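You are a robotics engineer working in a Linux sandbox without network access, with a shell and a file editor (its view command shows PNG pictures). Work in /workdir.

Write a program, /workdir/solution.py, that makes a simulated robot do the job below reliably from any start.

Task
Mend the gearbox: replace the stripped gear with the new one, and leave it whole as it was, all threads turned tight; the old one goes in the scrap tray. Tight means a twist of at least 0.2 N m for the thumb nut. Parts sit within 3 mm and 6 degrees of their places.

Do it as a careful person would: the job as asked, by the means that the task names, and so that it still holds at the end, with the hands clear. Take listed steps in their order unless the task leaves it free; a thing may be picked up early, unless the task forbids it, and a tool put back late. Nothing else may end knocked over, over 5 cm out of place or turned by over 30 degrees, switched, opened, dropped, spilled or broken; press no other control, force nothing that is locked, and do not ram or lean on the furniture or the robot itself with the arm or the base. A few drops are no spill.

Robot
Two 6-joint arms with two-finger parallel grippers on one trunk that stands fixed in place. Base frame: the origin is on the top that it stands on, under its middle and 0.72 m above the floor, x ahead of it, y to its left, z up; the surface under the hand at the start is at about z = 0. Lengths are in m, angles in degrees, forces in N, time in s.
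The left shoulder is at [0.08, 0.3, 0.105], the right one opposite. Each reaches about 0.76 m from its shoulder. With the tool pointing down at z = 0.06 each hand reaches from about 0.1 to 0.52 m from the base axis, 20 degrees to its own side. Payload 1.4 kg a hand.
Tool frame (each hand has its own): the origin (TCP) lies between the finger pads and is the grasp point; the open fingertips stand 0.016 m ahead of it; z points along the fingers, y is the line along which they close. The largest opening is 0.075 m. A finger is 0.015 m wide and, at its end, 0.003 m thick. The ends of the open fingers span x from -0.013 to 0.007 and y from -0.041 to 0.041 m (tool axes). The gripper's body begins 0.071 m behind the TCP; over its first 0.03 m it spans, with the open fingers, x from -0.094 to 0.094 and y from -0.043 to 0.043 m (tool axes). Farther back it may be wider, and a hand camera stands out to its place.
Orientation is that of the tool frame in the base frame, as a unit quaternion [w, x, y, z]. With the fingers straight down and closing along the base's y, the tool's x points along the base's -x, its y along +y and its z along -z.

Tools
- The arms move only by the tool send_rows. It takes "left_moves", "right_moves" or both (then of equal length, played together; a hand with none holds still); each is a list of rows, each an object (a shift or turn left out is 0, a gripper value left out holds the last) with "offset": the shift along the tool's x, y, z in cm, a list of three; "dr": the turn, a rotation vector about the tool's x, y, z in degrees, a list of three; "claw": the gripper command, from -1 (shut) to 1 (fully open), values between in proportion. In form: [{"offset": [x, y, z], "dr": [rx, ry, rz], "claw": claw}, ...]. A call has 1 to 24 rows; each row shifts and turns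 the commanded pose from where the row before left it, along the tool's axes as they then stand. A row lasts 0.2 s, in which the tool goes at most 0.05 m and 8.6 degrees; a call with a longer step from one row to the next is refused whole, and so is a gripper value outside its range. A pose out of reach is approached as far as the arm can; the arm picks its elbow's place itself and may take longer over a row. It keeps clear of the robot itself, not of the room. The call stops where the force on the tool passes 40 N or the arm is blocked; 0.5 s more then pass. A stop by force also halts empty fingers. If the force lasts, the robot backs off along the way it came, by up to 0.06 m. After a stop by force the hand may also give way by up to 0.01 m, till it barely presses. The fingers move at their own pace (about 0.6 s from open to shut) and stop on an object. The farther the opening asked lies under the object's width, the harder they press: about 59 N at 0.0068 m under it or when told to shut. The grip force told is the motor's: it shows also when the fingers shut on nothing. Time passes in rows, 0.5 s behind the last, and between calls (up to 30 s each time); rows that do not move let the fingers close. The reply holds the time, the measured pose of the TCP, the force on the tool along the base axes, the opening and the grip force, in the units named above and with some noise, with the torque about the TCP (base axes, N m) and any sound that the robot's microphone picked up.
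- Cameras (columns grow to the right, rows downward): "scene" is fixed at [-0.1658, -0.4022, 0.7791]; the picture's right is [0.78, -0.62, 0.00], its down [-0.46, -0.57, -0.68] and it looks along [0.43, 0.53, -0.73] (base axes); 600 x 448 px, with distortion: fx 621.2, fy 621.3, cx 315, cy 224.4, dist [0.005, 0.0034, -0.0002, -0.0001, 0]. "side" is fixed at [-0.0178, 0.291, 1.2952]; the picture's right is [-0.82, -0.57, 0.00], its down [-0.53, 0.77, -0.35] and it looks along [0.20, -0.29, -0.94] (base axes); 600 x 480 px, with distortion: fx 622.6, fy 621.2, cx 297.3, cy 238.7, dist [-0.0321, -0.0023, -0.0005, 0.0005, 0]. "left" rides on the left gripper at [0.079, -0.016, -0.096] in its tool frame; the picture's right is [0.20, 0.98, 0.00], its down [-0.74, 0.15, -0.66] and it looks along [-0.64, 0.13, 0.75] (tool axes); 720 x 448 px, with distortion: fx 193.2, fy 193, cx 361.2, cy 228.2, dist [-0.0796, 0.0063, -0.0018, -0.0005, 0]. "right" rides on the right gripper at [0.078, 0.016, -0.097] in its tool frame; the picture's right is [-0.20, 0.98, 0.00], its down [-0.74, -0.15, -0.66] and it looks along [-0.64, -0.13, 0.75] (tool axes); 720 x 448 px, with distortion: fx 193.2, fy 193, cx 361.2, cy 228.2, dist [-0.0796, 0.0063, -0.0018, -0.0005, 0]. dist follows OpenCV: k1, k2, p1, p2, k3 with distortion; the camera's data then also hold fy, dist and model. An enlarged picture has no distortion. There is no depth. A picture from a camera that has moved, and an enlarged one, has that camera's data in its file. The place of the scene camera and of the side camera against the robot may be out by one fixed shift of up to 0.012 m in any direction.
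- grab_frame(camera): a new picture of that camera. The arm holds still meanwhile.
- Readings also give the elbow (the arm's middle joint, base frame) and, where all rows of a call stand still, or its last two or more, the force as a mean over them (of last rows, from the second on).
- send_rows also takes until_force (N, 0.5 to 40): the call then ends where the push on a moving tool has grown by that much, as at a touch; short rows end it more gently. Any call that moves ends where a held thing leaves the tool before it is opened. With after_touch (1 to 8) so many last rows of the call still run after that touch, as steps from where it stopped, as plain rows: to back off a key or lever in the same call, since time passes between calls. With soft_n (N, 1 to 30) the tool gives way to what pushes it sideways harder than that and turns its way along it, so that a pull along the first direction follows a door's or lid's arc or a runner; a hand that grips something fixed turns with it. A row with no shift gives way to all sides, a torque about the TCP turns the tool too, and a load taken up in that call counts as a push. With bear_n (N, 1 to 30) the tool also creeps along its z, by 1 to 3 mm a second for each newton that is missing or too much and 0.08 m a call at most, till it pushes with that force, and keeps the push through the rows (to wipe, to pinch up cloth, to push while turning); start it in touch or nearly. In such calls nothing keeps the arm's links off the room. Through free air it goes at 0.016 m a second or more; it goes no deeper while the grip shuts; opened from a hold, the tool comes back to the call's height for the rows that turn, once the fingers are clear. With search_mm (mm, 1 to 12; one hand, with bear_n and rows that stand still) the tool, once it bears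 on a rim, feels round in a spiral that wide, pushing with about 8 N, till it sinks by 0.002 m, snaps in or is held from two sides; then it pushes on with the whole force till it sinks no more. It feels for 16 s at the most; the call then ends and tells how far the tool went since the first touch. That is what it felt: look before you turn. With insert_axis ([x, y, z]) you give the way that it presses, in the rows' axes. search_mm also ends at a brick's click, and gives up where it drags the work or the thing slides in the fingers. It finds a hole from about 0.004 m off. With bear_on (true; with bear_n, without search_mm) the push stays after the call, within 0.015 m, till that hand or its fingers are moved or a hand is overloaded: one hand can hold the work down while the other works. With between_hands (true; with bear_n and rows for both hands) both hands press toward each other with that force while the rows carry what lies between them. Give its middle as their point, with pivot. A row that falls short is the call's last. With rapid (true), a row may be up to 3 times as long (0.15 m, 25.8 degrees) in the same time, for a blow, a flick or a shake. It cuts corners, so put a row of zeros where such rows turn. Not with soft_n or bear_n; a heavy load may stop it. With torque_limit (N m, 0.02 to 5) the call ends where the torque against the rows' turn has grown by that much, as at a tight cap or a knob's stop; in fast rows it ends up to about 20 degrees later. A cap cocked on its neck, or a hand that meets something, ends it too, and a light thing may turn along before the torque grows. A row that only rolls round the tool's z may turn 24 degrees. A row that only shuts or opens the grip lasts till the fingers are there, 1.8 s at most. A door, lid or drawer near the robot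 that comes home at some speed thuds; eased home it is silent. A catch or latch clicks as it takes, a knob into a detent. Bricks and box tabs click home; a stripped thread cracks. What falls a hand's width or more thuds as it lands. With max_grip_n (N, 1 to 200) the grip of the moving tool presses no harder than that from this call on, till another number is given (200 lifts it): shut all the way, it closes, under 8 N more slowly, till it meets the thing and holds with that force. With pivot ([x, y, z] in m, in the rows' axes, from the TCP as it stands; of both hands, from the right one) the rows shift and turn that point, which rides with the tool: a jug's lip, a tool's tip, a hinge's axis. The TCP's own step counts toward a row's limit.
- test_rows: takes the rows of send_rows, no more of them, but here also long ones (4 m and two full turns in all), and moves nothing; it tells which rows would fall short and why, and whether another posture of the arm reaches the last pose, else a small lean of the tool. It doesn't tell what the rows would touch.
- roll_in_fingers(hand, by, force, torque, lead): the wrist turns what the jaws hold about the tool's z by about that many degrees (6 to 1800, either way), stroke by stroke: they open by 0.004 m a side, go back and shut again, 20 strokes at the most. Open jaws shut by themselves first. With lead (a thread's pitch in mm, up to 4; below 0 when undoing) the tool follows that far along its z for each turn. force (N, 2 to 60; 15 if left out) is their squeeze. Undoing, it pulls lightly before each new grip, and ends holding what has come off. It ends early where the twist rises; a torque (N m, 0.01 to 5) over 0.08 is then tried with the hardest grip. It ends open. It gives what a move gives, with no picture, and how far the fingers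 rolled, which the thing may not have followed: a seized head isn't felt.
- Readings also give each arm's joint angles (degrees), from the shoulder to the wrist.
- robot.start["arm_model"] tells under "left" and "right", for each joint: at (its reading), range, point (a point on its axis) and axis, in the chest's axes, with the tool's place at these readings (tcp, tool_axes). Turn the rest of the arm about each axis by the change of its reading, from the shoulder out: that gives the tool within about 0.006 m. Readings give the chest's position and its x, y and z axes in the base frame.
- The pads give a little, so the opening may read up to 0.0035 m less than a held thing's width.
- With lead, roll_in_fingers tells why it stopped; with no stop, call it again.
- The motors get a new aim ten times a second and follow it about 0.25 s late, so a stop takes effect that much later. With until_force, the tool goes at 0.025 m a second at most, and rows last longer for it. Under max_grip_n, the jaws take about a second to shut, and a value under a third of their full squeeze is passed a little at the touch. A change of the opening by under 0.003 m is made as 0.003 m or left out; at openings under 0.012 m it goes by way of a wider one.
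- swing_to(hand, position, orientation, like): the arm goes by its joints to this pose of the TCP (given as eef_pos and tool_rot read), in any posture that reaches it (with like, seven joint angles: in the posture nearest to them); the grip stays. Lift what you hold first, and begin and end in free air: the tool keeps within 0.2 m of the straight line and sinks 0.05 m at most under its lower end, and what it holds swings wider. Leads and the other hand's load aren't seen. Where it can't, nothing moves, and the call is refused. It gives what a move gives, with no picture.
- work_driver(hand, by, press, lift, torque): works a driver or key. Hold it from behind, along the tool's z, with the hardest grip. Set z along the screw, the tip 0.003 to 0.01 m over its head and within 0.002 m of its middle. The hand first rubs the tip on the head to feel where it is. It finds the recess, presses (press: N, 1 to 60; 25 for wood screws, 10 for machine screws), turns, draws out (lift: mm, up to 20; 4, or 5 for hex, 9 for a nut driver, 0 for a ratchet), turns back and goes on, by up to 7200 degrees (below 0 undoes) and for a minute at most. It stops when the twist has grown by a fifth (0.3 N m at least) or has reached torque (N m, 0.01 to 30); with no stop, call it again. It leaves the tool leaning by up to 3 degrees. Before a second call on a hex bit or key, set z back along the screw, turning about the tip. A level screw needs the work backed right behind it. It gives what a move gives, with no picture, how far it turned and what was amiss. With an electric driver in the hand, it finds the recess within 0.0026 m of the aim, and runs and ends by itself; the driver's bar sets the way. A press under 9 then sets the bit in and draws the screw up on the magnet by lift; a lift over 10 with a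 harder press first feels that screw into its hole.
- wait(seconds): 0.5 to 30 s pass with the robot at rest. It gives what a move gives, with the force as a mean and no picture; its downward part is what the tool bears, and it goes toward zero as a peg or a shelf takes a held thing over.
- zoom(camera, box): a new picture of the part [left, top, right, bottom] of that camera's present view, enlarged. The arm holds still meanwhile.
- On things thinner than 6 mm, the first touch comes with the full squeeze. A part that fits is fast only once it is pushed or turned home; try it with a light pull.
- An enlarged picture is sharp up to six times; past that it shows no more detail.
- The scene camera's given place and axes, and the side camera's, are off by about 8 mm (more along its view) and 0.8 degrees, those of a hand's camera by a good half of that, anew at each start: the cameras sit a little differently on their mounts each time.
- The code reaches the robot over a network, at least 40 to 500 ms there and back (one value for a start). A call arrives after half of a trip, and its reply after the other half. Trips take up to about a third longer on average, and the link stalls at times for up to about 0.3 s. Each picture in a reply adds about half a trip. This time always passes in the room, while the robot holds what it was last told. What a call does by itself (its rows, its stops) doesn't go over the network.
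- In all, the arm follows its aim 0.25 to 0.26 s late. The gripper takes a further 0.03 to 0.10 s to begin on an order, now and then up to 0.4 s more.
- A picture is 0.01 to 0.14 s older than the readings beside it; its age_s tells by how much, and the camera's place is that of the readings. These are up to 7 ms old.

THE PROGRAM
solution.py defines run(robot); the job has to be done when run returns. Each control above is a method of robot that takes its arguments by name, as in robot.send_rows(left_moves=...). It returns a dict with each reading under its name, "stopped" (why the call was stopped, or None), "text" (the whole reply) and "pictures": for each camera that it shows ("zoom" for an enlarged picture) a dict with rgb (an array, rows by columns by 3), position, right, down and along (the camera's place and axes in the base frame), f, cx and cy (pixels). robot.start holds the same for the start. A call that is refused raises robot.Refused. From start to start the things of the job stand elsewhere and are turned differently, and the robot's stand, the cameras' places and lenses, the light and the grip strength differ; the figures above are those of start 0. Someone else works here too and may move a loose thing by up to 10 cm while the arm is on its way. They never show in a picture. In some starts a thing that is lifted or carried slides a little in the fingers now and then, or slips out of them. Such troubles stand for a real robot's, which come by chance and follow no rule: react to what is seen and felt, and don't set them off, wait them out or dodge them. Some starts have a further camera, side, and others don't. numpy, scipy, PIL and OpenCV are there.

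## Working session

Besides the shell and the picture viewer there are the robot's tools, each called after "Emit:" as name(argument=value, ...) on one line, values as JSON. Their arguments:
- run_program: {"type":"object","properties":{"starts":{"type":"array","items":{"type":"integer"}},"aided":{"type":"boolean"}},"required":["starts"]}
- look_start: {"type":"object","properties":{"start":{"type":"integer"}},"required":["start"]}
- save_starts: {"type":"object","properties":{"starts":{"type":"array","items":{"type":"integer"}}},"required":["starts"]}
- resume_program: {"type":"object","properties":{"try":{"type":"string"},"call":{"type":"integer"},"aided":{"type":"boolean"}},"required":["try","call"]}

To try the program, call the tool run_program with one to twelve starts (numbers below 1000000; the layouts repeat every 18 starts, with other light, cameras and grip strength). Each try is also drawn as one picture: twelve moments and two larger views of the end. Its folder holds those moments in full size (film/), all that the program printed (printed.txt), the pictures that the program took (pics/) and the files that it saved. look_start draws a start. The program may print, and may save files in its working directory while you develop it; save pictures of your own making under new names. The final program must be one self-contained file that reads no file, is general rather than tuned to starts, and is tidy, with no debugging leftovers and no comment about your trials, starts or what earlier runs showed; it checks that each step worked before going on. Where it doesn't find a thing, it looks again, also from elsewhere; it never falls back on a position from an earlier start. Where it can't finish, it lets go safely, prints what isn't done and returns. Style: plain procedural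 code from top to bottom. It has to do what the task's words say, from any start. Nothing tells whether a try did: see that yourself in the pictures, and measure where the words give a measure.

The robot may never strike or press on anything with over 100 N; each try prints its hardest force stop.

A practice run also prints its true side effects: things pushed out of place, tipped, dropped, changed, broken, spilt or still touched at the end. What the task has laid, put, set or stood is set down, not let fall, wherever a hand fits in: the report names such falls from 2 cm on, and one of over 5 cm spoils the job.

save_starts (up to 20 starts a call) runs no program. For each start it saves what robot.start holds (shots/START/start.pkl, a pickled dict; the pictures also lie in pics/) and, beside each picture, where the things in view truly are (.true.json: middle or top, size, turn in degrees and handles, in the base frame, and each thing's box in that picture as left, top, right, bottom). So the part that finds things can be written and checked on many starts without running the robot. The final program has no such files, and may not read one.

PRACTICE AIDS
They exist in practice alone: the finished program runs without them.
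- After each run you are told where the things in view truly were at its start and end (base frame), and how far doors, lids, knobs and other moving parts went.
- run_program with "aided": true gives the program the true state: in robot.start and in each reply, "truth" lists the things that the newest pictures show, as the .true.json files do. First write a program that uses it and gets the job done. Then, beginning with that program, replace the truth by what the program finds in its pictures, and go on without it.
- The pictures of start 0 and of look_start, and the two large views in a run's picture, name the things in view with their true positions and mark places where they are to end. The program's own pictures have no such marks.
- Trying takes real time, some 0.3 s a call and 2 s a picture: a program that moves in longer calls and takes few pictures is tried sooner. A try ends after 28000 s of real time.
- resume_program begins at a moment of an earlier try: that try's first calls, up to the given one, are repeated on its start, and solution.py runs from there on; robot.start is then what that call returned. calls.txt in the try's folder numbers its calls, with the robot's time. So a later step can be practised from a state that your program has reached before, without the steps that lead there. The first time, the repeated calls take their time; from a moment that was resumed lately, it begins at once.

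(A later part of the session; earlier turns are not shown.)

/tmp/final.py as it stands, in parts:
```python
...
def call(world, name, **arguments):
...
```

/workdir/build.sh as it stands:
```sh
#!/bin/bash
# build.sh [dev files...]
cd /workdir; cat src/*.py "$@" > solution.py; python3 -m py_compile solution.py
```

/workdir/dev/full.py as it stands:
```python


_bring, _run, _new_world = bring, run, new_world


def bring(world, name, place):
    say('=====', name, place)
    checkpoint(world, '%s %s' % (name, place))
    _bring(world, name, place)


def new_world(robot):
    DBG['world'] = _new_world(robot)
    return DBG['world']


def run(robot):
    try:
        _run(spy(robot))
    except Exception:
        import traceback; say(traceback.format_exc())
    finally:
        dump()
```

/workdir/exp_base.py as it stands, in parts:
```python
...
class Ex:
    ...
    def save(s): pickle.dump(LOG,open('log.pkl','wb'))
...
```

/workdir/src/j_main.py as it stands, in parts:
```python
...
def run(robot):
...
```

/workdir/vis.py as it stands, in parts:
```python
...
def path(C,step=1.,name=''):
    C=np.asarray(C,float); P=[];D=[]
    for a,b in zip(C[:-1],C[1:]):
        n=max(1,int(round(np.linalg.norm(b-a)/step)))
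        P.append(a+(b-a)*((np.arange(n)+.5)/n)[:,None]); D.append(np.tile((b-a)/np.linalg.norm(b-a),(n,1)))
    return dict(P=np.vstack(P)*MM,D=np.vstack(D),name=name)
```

Emit:
run_program(starts=[1008,1009,1010,1011,1012,1013,1014,1015], aided=false)

```text
start 1008: the program ran to its end; ended at 1504 s after 979 calls; force stops 0; side effects: none; picture: runs/053_start1008/film.png
truly, at the start (base frame, m): gearbox base middle [0.399, -0.011, 0.038], turned -88.0 degrees; output gear middle [0.401, -0.071, 0.054], turned -88.0 degrees; gear middle [0.239, -0.177, 0.016], turned -100.0 degrees; blue gear middle [0.398, 0.014, 0.04], turned -88.0 degrees; pillar middle [0.395, 0.101, 0.035], turned -88.0 degrees; pillar middle [0.402, -0.123, 0.035], turned -88.0 degrees; gearbox cover middle [0.399, -0.011, 0.063], turned -88.0 degrees; shaft collar middle [0.401, -0.071, 0.068], turned -88.0 degrees; thumb nut middle [0.395, 0.101, 0.07], turned -88.0 degrees; thumb nut middle [0.402, -0.123, 0.07], turned -88.0 degrees; winch motor middle [0.396, 0.056, 0.082], turned -88.0 degrees; spool middle [0.401, -0.071, 0.088], turned -88.0 degrees; stripped gear middle [0.399, -0.029, 0.03], turned -88.0 degrees; scrap tray top [0.239, 0.153, 0.004], turned 137.0 degrees; leaflet middle [0.587, -0.15, 0.133], turned -95.0 degrees; scrap tray middle [0.239, 0.153, 0.015], turned 137.0 degrees
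truly, at the end (base frame, m): gearbox base middle [0.402, -0.011, 0.038], turned -90.0 degrees; output gear middle [0.402, -0.071, 0.054], turned -88.0 degrees; gear middle [0.402, -0.029, 0.03], turned 139.0 degrees; blue gear middle [0.402, 0.014, 0.04], turned -90.0 degrees; pillar middle [0.402, 0.101, 0.035], turned -90.0 degrees; pillar middle [0.402, -0.123, 0.035], turned -90.0 degrees; gearbox cover middle [0.402, -0.011, 0.063], turned -90.0 degrees; shaft collar middle [0.402, -0.071, 0.068], turned -149.0 degrees; thumb nut middle [0.402, 0.101, 0.07], turned 121.0 degrees; thumb nut middle [0.402, -0.123, 0.07], turned -15.0 degrees; winch motor middle [0.402, 0.056, 0.082], turned -90.0 degrees; spool middle [0.402, -0.071, 0.088], turned -89.0 degrees; stripped gear middle [0.24, 0.15, 0.02], turned 68.0 degrees; scrap tray top [0.239, 0.153, 0.004], turned 137.0 degrees; scrap tray middle [0.239, 0.153, 0.015], turned 137.0 degrees
The gearbox is mended, and the stripped gear lies in the scrap tray.

start 1009: the program ran to its end; ended at 1689 s after 1175 calls; force stops 0; side effects: none; picture: runs/053_start1009/film.png
truly, at the start (base frame, m): gearbox base middle [0.235, 0.218, 0.038], turned -129.0 degrees; output gear middle [0.197, 0.171, 0.054], turned -129.0 degrees; spacer middle [0.25, 0.238, 0.019], turned -129.0 degrees; gear middle [0.325, -0.007, 0.016], turned -3.0 degrees; blue gear middle [0.25, 0.238, 0.04], turned -129.0 degrees; pillar middle [0.305, 0.306, 0.035], turned -129.0 degrees; pillar middle [0.165, 0.131, 0.035], turned -129.0 degrees; gearbox cover middle [0.235, 0.218, 0.063], turned -129.0 degrees; shaft collar middle [0.197, 0.171, 0.068], turned -129.0 degrees; thumb nut middle [0.305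, 0.306, 0.07], turned -129.0 degrees; thumb nut middle [0.165, 0.131, 0.07], turned -129.0 degrees; winch motor middle [0.277, 0.271, 0.082], turned -129.0 degrees; spool middle [0.197, 0.171, 0.088], turned -129.0 degrees; stripped gear middle [0.224, 0.204, 0.03], turned -129.0 degrees; scrap tray top [0.274, 0.51, 0.004], turned -87.0 degrees; leaflet middle [0.52, 0.267, 0.133], turned -84.0 degrees
truly, at the end (base frame, m): gearbox base middle [0.232, 0.22, 0.038], turned -128.0 degrees; output gear middle [0.195, 0.173, 0.054], turned -127.0 degrees; spacer middle [0.247, 0.24, 0.019], turned -127.0 degrees; gear middle [0.222, 0.206, 0.03], turned -18.0 degrees; blue gear middle [0.247, 0.24, 0.04], turned -128.0 degrees; spacer middle [0.222, 0.206, 0.05], turned -126.0 degrees; pillar middle [0.301, 0.309, 0.035], turned -128.0 degrees; pillar middle [0.164, 0.133, 0.035], turned -128.0 degrees; gearbox cover middle [0.232, 0.22, 0.063], turned -128.0 degrees; shaft collar middle [0.195, 0.173, 0.068], turned -128.0 degrees; thumb nut middle [0.301, 0.309, 0.07], turned -109.0 degrees; thumb nut middle [0.164, 0.132, 0.07], turned -85.0 degrees; winch motor middle [0.273, 0.273, 0.082], turned -128.0 degrees; spool middle [0.195, 0.173, 0.088], turned -128.0 degrees; stripped gear middle [0.272, 0.51, 0.02], turned 40.0 degrees; scrap tray top [0.274, 0.51, 0.004], turned -87.0 degrees
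The gearbox is mended, and the stripped gear lies in the scrap tray.

start 1010: the program ran to its end; ended at 1590 s after 964 calls; force stops 0; side effects: none; picture: runs/053_start1010/film.png
truly, at the start (base frame, m): gearbox base middle [0.183, 0.05, 0.038], turned -92.0 degrees; output gear middle [0.181, -0.01, 0.054], turned -92.0 degrees; gear middle [0.385, -0.149, 0.016], turned -153.0 degrees; blue gear middle [0.184, 0.075, 0.04], turned -92.0 degrees; gearbox cover middle [0.183, 0.05, 0.063], turned -92.0 degrees; thumb nut middle [0.188, 0.162, 0.07], turned -92.0 degrees; thumb nut middle [0.179, -0.062, 0.07], turned -92.0 degrees; winch motor middle [0.186, 0.117, 0.082], turned -92.0 degrees; spool middle [0.181, -0.01, 0.088], turned -92.0 degrees; stripped gear middle [0.182, 0.033, 0.03], turned -92.0 degrees; scrap tray top [0.379, 0.045, 0.004], turned -138.0 degrees; scrap tray middle [0.379, 0.045, 0.015], turned -138.0 degrees; leaflet middle [0.6, -0.103, 0.133], turned -95.0 degrees
truly, at the end (base frame, m): gearbox base middle [0.185, 0.051, 0.038], turned -92.0 degrees; output gear middle [0.182, -0.01, 0.054], turned -91.0 degrees; spacer middle [0.186, 0.075, 0.019], turned -93.0 degrees; gear middle [0.184, 0.033, 0.03], turned -71.0 degrees; blue gear middle [0.186, 0.075, 0.04], turned -81.0 degrees; spacer middle [0.184, 0.033, 0.05], turned -91.0 degrees; pillar middle [0.189, 0.162, 0.035], turned -92.0 degrees; gearbox cover middle [0.185, 0.05, 0.063], turned -93.0 degrees; shaft collar middle [0.182, -0.01, 0.068], turned -91.0 degrees; thumb nut middle [0.19, 0.162, 0.07], turned -95.0 degrees; thumb nut middle [0.18, -0.061, 0.07], turned -120.0 degrees; winch motor middle [0.188, 0.117,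 0.082], turned -91.0 degrees; spool middle [0.182, -0.01, 0.088], turned -89.0 degrees; stripped gear middle [0.381, 0.048, 0.02], turned 92.0 degrees; scrap tray top [0.379, 0.045, 0.004], turned -138.0 degrees; scrap tray middle [0.379, 0.045, 0.015], turned -138.0 degrees
The gearbox is mended, and the stripped gear lies in the scrap tray.

start 1011: the program ran to its end; ended at 1495 s after 968 calls; force stops 0; side effects: none; picture: runs/053_start1011/film.png
truly, at the start (base frame, m): gearbox base middle [0.248, -0.05, 0.038], turned -108.0 degrees; output gear middle [0.229, -0.108, 0.054], turned -108.0 degrees; gear middle [0.331, -0.246, 0.016], turned 177.0 degrees; blue gear middle [0.256, -0.027, 0.04], turned -108.0 degrees; pillar middle [0.213, -0.157, 0.035], turned -108.0 degrees; gearbox cover middle [0.248, -0.05, 0.063], turned -108.0 degrees; thumb nut middle [0.284, 0.056, 0.07], turned -108.0 degrees; thumb nut middle [0.213, -0.157, 0.07], turned -108.0 degrees; winch motor middle [0.27, 0.013, 0.082], turned -108.0 degrees; spool middle [0.229, -0.108, 0.088], turned -108.0 degrees; stripped gear middle [0.243, -0.067, 0.03], turned -108.0 degrees; scrap tray top [0.324, 0.26, 0.004], turned -87.0 degrees; scrap tray middle [0.324, 0.26, 0.015], turned -87.0 degrees; leaflet middle [0.574, -0.05, 0.133], turned -86.0 degrees
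truly, at the end (base frame, m): gearbox base middle [0.249, -0.051, 0.038], turned -110.0 degrees; output gear middle [0.228, -0.107, 0.054], turned -110.0 degrees; gear middle [0.243, -0.067, 0.03], turned 69.0 degrees; blue gear middle [0.257, -0.028, 0.04], turned -110.0 degrees; pillar middle [0.287, 0.054, 0.035], turned -111.0 degrees; pillar middle [0.21, -0.156, 0.035], turned -110.0 degrees; gearbox cover middle [0.249, -0.051, 0.063], turned -110.0 degrees; thumb nut middle [0.287, 0.054, 0.07], turned -44.0 degrees; thumb nut middle [0.21, -0.156, 0.07], turned -110.0 degrees; winch motor middle [0.272, 0.012, 0.082], turned -110.0 degrees; spool middle [0.228, -0.107, 0.088], turned -110.0 degrees; stripped gear middle [0.327, 0.263, 0.02], turned 115.0 degrees; scrap tray top [0.324, 0.26, 0.004], turned -87.0 degrees; scrap tray middle [0.324, 0.26, 0.015], turned -87.0 degrees
The gearbox is mended, and the stripped gear lies in the scrap tray.

start 1012: the program ran to its end; ended at 1430 s after 948 calls; force stops 0; side effects: none; picture: runs/053_start1012/film.png
truly, at the start (base frame, m): gearbox base middle [0.316, -0.17, 0.038], turned -76.0 degrees; output gear middle [0.331, -0.228, 0.054], turned -76.0 degrees; gear middle [0.176, -0.063, 0.016], turned 59.0 degrees; blue gear middle [0.31, -0.146, 0.04], turned -76.0 degrees; pillar middle [0.289, -0.061, 0.035], turned -76.0 degrees; gearbox cover middle [0.316, -0.17, 0.063], turned -76.0 degrees; shaft collar middle [0.331, -0.228, 0.068], turned -76.0 degrees; thumb nut middle [0.289, -0.061, 0.07], turned -76.0 degrees; thumb nut middle [0.344, -0.279, 0.07], turned -76.0 degrees; winch motor middle [0.3, -0.105, 0.082], turned -76.0 degrees; spool middle [0.331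, -0.228, 0.088], turned -76.0 degrees; stripped gear middle [0.321, -0.187, 0.03], turned -76.0 degrees; scrap tray top [0.324, 0.16, 0.004], turned -87.0 degrees; scrap tray middle [0.324, 0.16, 0.015], turned -87.0 degrees; leaflet middle [0.515, -0.109, 0.133], turned -93.0 degrees
truly, at the end (base frame, m): gearbox base middle [0.314, -0.171, 0.038], turned -76.0 degrees; output gear middle [0.329, -0.229, 0.054], turned -75.0 degrees; gear middle [0.318, -0.188, 0.03], turned -17.0 degrees; blue gear middle [0.308, -0.147, 0.04], turned -75.0 degrees; pillar middle [0.286, -0.063, 0.035], turned -76.0 degrees; pillar middle [0.342, -0.28, 0.035], turned -76.0 degrees; gearbox cover middle [0.314, -0.171, 0.063], turned -76.0 degrees; shaft collar middle [0.329, -0.23, 0.068], turned -76.0 degrees; thumb nut middle [0.286, -0.063, 0.07], turned 127.0 degrees; thumb nut middle [0.342, -0.28, 0.07], turned -87.0 degrees; winch motor middle [0.297, -0.106, 0.082], turned -75.0 degrees; spool middle [0.329, -0.229, 0.088], turned -75.0 degrees; stripped gear middle [0.324, 0.166, 0.02], turned 63.0 degrees; scrap tray top [0.324, 0.16, 0.004], turned -87.0 degrees; scrap tray middle [0.324, 0.16, 0.015], turned -87.0 degrees; leaflet middle [0.515, -0.109, 0.133], turned -93.0 degrees
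The gearbox is mended, and the stripped gear lies in the scrap tray.

start 1013: the program ran to its end; ended at 2052 s after 1432 calls; force stops 0; side effects: none; picture: runs/053_start1013/film.png
truly, at the start (base frame, m): gearbox base middle [0.211, 0.024, 0.038], turned -143.0 degrees; output gear middle [0.162, -0.012, 0.054], turned -143.0 degrees; gear middle [0.255, -0.28, 0.016], turned -46.0 degrees; blue gear middle [0.23, 0.038, 0.04], turned -143.0 degrees; pillar middle [0.3, 0.091, 0.035], turned -143.0 degrees; pillar middle [0.121, -0.043, 0.035], turned -143.0 degrees; gearbox cover middle [0.211, 0.024, 0.063], turned -143.0 degrees; thumb nut middle [0.3, 0.091, 0.07], turned -143.0 degrees; thumb nut middle [0.121, -0.043, 0.07], turned -143.0 degrees; winch motor middle [0.264, 0.064, 0.082], turned -143.0 degrees; spool middle [0.162, -0.012, 0.088], turned -143.0 degrees; stripped gear middle [0.196, 0.013, 0.03], turned -143.0 degrees; scrap tray top [0.274, 0.31, 0.004], turned -87.0 degrees; scrap tray middle [0.274, 0.31, 0.015], turned -87.0 degrees; leaflet middle [0.467, 0.009, 0.133], turned -86.0 degrees
truly, at the end (base frame, m): gearbox base middle [0.209, 0.025, 0.038], turned -146.0 degrees; output gear middle [0.159, -0.009, 0.054], turned -140.0 degrees; gear middle [0.194, 0.014, 0.03], turned 165.0 degrees; blue gear middle [0.229, 0.038, 0.04], turned -136.0 degrees; spacer middle [0.194, 0.014, 0.05], turned -150.0 degrees; pillar middle [0.116, -0.038, 0.035], turned -146.0 degrees; gearbox cover middle [0.208, 0.025, 0.063], turned -146.0 degrees; thumb nut middle [0.301, 0.088, 0.07], turned -161.0 degrees; thumb nut middle [0.116, -0.038, 0.07], turned 107.0 degrees; winch motor middle [0.264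, 0.062, 0.082], turned -145.0 degrees; spool middle [0.159, -0.009, 0.088], turned -139.0 degrees; stripped gear middle [0.274, 0.312, 0.02], turned 122.0 degrees; scrap tray top [0.274, 0.31, 0.004], turned -87.0 degrees; scrap tray middle [0.274, 0.31, 0.015], turned -87.0 degrees
The gearbox is mended, and the stripped gear lies in the scrap tray.

start 1014: the program ran to its end; ended at 1864 s after 1038 calls; force stops 0; side effects: none; picture: runs/053_start1014/film.png
truly, at the start (base frame, m): gearbox base middle [0.203, -0.041, 0.038], turned -80.0 degrees; output gear middle [0.213, -0.1, 0.054], turned -80.0 degrees; spacer middle [0.198, -0.017, 0.019], turned -80.0 degrees; gear middle [0.258, -0.254, 0.016], turned -114.0 degrees; blue gear middle [0.198, -0.017, 0.04], turned -80.0 degrees; pillar middle [0.183, 0.07, 0.035], turned -80.0 degrees; pillar middle [0.222, -0.151, 0.035], turned -80.0 degrees; gearbox cover middle [0.203, -0.041, 0.063], turned -80.0 degrees; shaft collar middle [0.213, -0.1, 0.068], turned -80.0 degrees; thumb nut middle [0.183, 0.07, 0.07], turned -80.0 degrees; thumb nut middle [0.222, -0.151, 0.07], turned -80.0 degrees; winch motor middle [0.191, 0.025, 0.082], turned -80.0 degrees; spool middle [0.213, -0.1, 0.088], turned -80.0 degrees; stripped gear middle [0.206, -0.058, 0.03], turned -80.0 degrees; scrap tray top [0.324, 0.26, 0.004], turned -87.0 degrees; scrap tray middle [0.324, 0.26, 0.015], turned -87.0 degrees
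truly, at the end (base frame, m): gearbox base middle [0.202, -0.042, 0.038], turned -80.0 degrees; output gear middle [0.213, -0.101, 0.054], turned -79.0 degrees; spacer middle [0.198, -0.017, 0.019], turned -79.0 degrees; gear middle [0.205, -0.059, 0.03], turned -175.0 degrees; blue gear middle [0.198, -0.017, 0.04], turned -80.0 degrees; spacer middle [0.205, -0.059, 0.05], turned -77.0 degrees; pillar middle [0.183, 0.069, 0.035], turned -80.0 degrees; pillar middle [0.222, -0.152, 0.035], turned -83.0 degrees; gearbox cover middle [0.202, -0.042, 0.063], turned -80.0 degrees; shaft collar middle [0.213, -0.101, 0.068], turned -79.0 degrees; thumb nut middle [0.183, 0.069, 0.07], turned -143.0 degrees; thumb nut middle [0.222, -0.152, 0.07], turned 155.0 degrees; winch motor middle [0.191, 0.024, 0.082], turned -80.0 degrees; spool middle [0.213, -0.101, 0.088], turned -79.0 degrees; stripped gear middle [0.322, 0.263, 0.02], turned 116.0 degrees; scrap tray top [0.324, 0.26, 0.004], turned -87.0 degrees
The gearbox is mended, and the stripped gear lies in the scrap tray.

start 1015: the program ran to its end; ended at 1514 s after 937 calls; force stops 0; side effects: none; picture: runs/053_start1015/film.png
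truly, at the start (base frame, m): gearbox base middle [0.235, 0.003, 0.038], turned -119.0 degrees; output gear middle [0.205, -0.05, 0.054], turned -119.0 degrees; gear middle [0.239, -0.266, 0.016], turned -180.0 degrees; blue gear middle [0.247, 0.024, 0.04], turned -119.0 degrees; pillar middle [0.289, 0.101, 0.035], turned -119.0 degrees; pillar middle [0.18, -0.095, 0.035], turned -119.0 degrees; gearbox cover middle [0.235, 0.003, 0.063], turned -119.0 degrees; thumb nut middle [0.289, 0.101, 0.07], turned -119.0 degrees; thumb nut middle [0.18, -0.095, 0.07], turned -119.0 degrees; winch motor middle [0.267, 0.061, 0.082], turned -119.0 degrees; spool middle [0.205, -0.05, 0.088], turned -119.0 degrees; stripped gear middle [0.226, -0.013, 0.03], turned -119.0 degrees; scrap tray top [0.324, 0.26, 0.004], turned -87.0 degrees; scrap tray middle [0.324, 0.26, 0.015], turned -87.0 degrees; leaflet middle [0.554, -0.106, 0.133], turned -81.0 degrees
truly, at the end (base frame, m): gearbox base middle [0.235, 0.004, 0.038], turned -120.0 degrees; output gear middle [0.205, -0.048, 0.054], turned -119.0 degrees; gear middle [0.225, -0.012, 0.03], turned 60.0 degrees; blue gear middle [0.246, 0.025, 0.04], turned -120.0 degrees; spacer middle [0.225, -0.012, 0.05], turned -120.0 degrees; pillar middle [0.179, -0.094, 0.035], turned -120.0 degrees; gearbox cover middle [0.234, 0.004, 0.063], turned -120.0 degrees; thumb nut middle [0.29, 0.101, 0.07], turned -107.0 degrees; thumb nut middle [0.179, -0.093, 0.07], turned -69.0 degrees; winch motor middle [0.267, 0.062, 0.082], turned -120.0 degrees; spool middle [0.205, -0.048, 0.088], turned -119.0 degrees; stripped gear middle [0.321, 0.261, 0.02], turned 121.0 degrees; scrap tray top [0.324, 0.26, 0.004], turned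 -87.0 degrees; scrap tray middle [0.324, 0.26, 0.015], turned -87.0 degrees
The gearbox is mended, and the stripped gear lies in the scrap tray.
```

```bash
cd /workdir; for d in runs/053_*; do echo -n "$d: "; grep grab_frame $d/calls.txt | awk '$1>60{printf "%s ", $1}'; echo; done; ls runs/052_start1003/pics | sed -n '1,30p;170,200p' | tr '\n' ' '; cat mont.py
```

```text
runs/053_start1008: 444 
runs/053_start1009: 508 529 532 
runs/053_start1010: 407 431 434 
runs/053_start1011: 428 
runs/053_start1012: 402 
runs/053_start1013: 642 
runs/053_start1014: 433 459 462 587 590 
runs/053_start1015: 422 
000_left.json 000_left.png 000_right.json 000_right.png 000_scene.json 000_scene.png 000_side.json 000_side.png 004_zoom.json 004_zoom.png 007_zoom.json 007_zoom.png 012_zoom.json 012_zoom.png 014_zoom.json 014_zoom.png 020_left.json 020_left.png 024_left.json 024_left.png 028_left.json 028_left.png 034_right.json 034_right.png 038_right.json 038_right.png 041_right.json 041_right.png 047_left.json 047_left.png 1196_zoom.png 1198_zoom.json 1198_zoom.png 1200_zoom.json 1200_zoom.png 1204_zoom.json 1204_zoom.png 1207_zoom.json 1207_zoom.png 1208_zoom.json 1208_zoom.png 120_zoom.json 120_zoom.png 1210_zoom.json 1210_zoom.png 1212_zoom.json 1212_zoom.png 1221_zoom.json 1221_zoom.png 1223_zoom.json 1223_zoom.png 1225_zoom.json 1225_zoom.png 1231_zoom.json 1231_zoom.png 1238_zoom.json 1238_zoom.png 1241_zoom.json 1241_zoom.png 1243_zoom.json 1243_zoom.png import sys
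from PIL import Image
out=sys.argv[1]; cols=int(sys.argv[2]); fs=sys.argv[3:]
ims=[Image.open(f).convert('RGB') for f in fs]
W=max(i.width for i in ims);H=max(i.height for i in ims)
rows=(len(ims)+cols-1)//cols
M=Image.new('RGB',(W*cols,H*rows))
for k,i in enumerate(ims): M.paste(i,((k%cols)*W,(k//cols)*H))
M.save(out)
```

```bash
cd /workdir && cat > t40.py <<'EOF'
import sys,glob,os,re
from PIL import Image,ImageDraw
# t40.py out run:call[:before:after] ...
rows=[]
for a in sys.argv[2:]:
    p=a.split(':'); run,n=p[0],int(p[1]); b=int(p[2]) if len(p)>2 else 3; f=int(p[3]) if len(p)>3 else 4
    d='runs/'+run
    calls=[l.split() for l in open(d+'/calls.txt')]
    calls=[(int(c[0]),c[1],c[3]) for c in calls if c[3] in('zoom','grab_frame')]
    pics=sorted([x for x in glob.glob(d+'/pics/*.png') if not os.path.basename(x).startswith('000')],key=lambda x:int(os.path.basename(x).split('_')[0]))
    k=[c[0] for c in calls].index(n)
    rows.append([(pics[i],'%s c%d %ss'%(run[-4:],calls[i][0],calls[i][1])) for i in range(k-b,min(len(pics),k+f+1))])
W,H=240,150
M=Image.new('RGB',(W*max(map(len,rows)),H*len(rows)))
for r,row in enumerate(rows):
    for c,(f,t) in enumerate(row):
        im=Image.open(f).convert('RGB').resize((W,H),Image.LANCZOS); ImageDraw.Draw(im).text((2,2),t,fill=(255,255,0)); M.paste(im,(c*W,r*H))
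M.save(sys.argv[1])
EOF
python3 t40.py v/m.png 052_start1003:304 052_start1003:552 052_start1005:934 052_start1007:475 053_start1009:529 053_start1010:431 053_start1014:459 053_start1014:587
```

```text
(no output)
```

View /workdir/v/m.png

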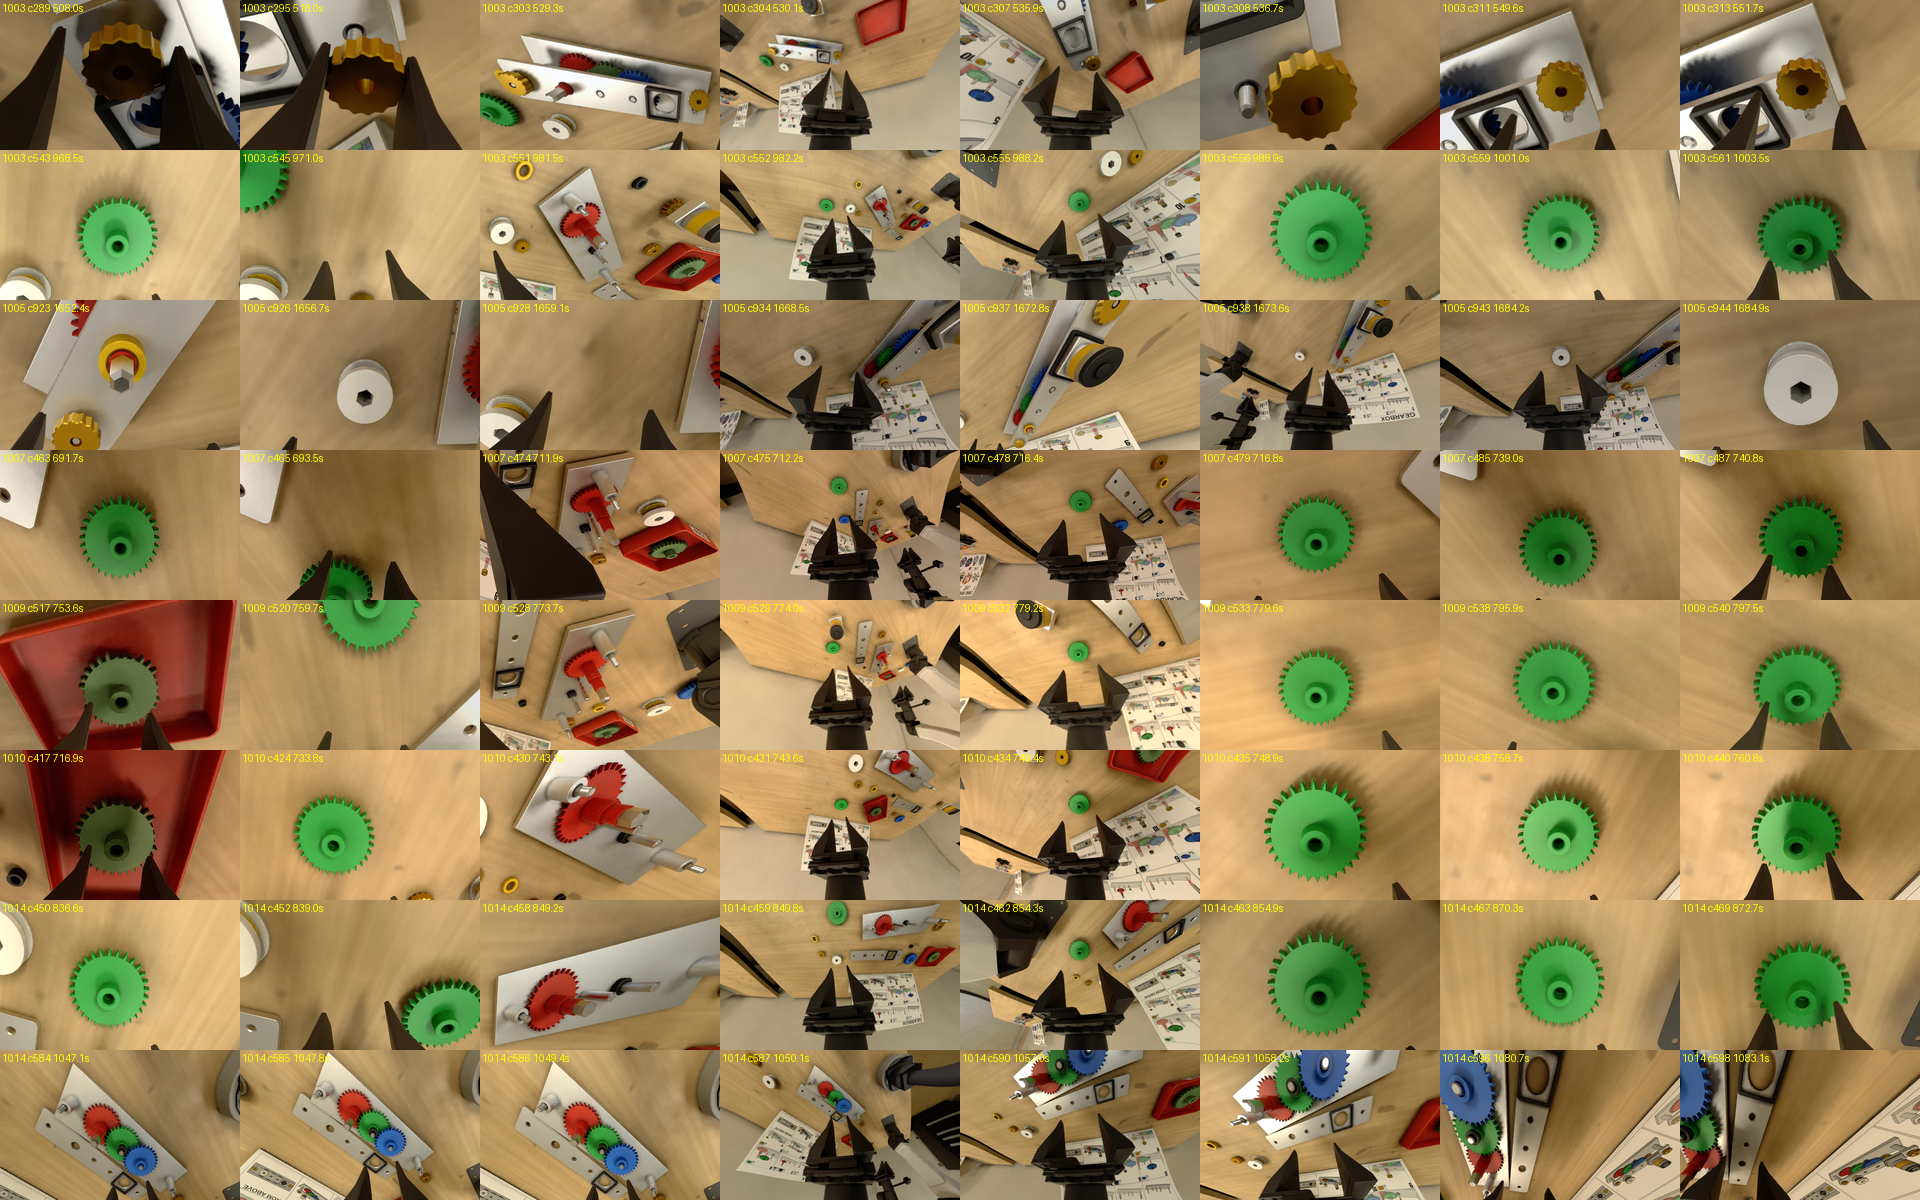

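```bash
cd /workdir && python3 t40.py v/m.png 053_start1014:587:15:-8 053_start1014:587:7:0
```

```text
(no output)
```

View /workdir/v/m.png

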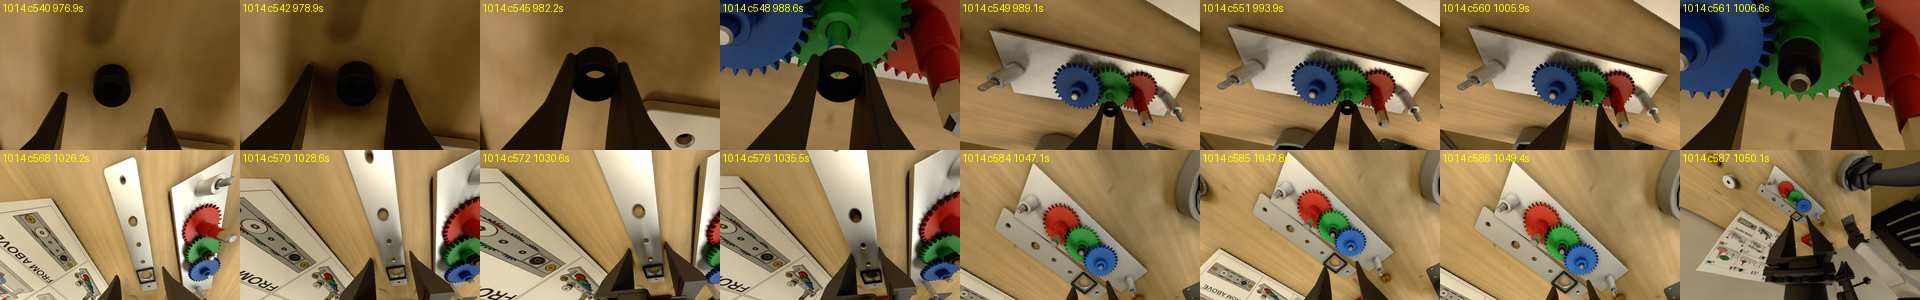

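```bash
cd /workdir
./build.sh dev/debug.py dev/full.py; cat st.sh; cat story.sh
```

```text
#!/bin/bash
# st.sh run : one block per start with the notable events
for d in /workdir/runs/${1}*; do echo "## $(basename $d) last: $(grep '=====' $d/trace.txt | tail -1)"; grep -B${2:-0} -e SETBACK -e REFUSED -e Error -e 'left the tool' -e thud -e crack $d/trace.txt | cut -c1-150 | head -${3:-8}; done
#!/bin/bash
# story.sh run from to [extra grep -v pattern]: compact trace between call numbers
R=$(ls -d /workdir/runs/${1}* | tail -1)
awk -v a=$2 -v b=$3 '{n=substr($1,2)+0} n>=a && n<=b' $R/trace.txt | grep -v -e 'CHECKP' -e 'send_rows  stops so' -e 'swing_to  stops so' -e 'wait  stops' ${4:+-E -e "$4"} | sed -e 's/\(\.[0-9][0-9]\)[0-9]\{3,\}/\1/g' -e 's/ [0-9]*s\]/]/' -e 's/  */ /g' | cut -c1-${W:-140}
```

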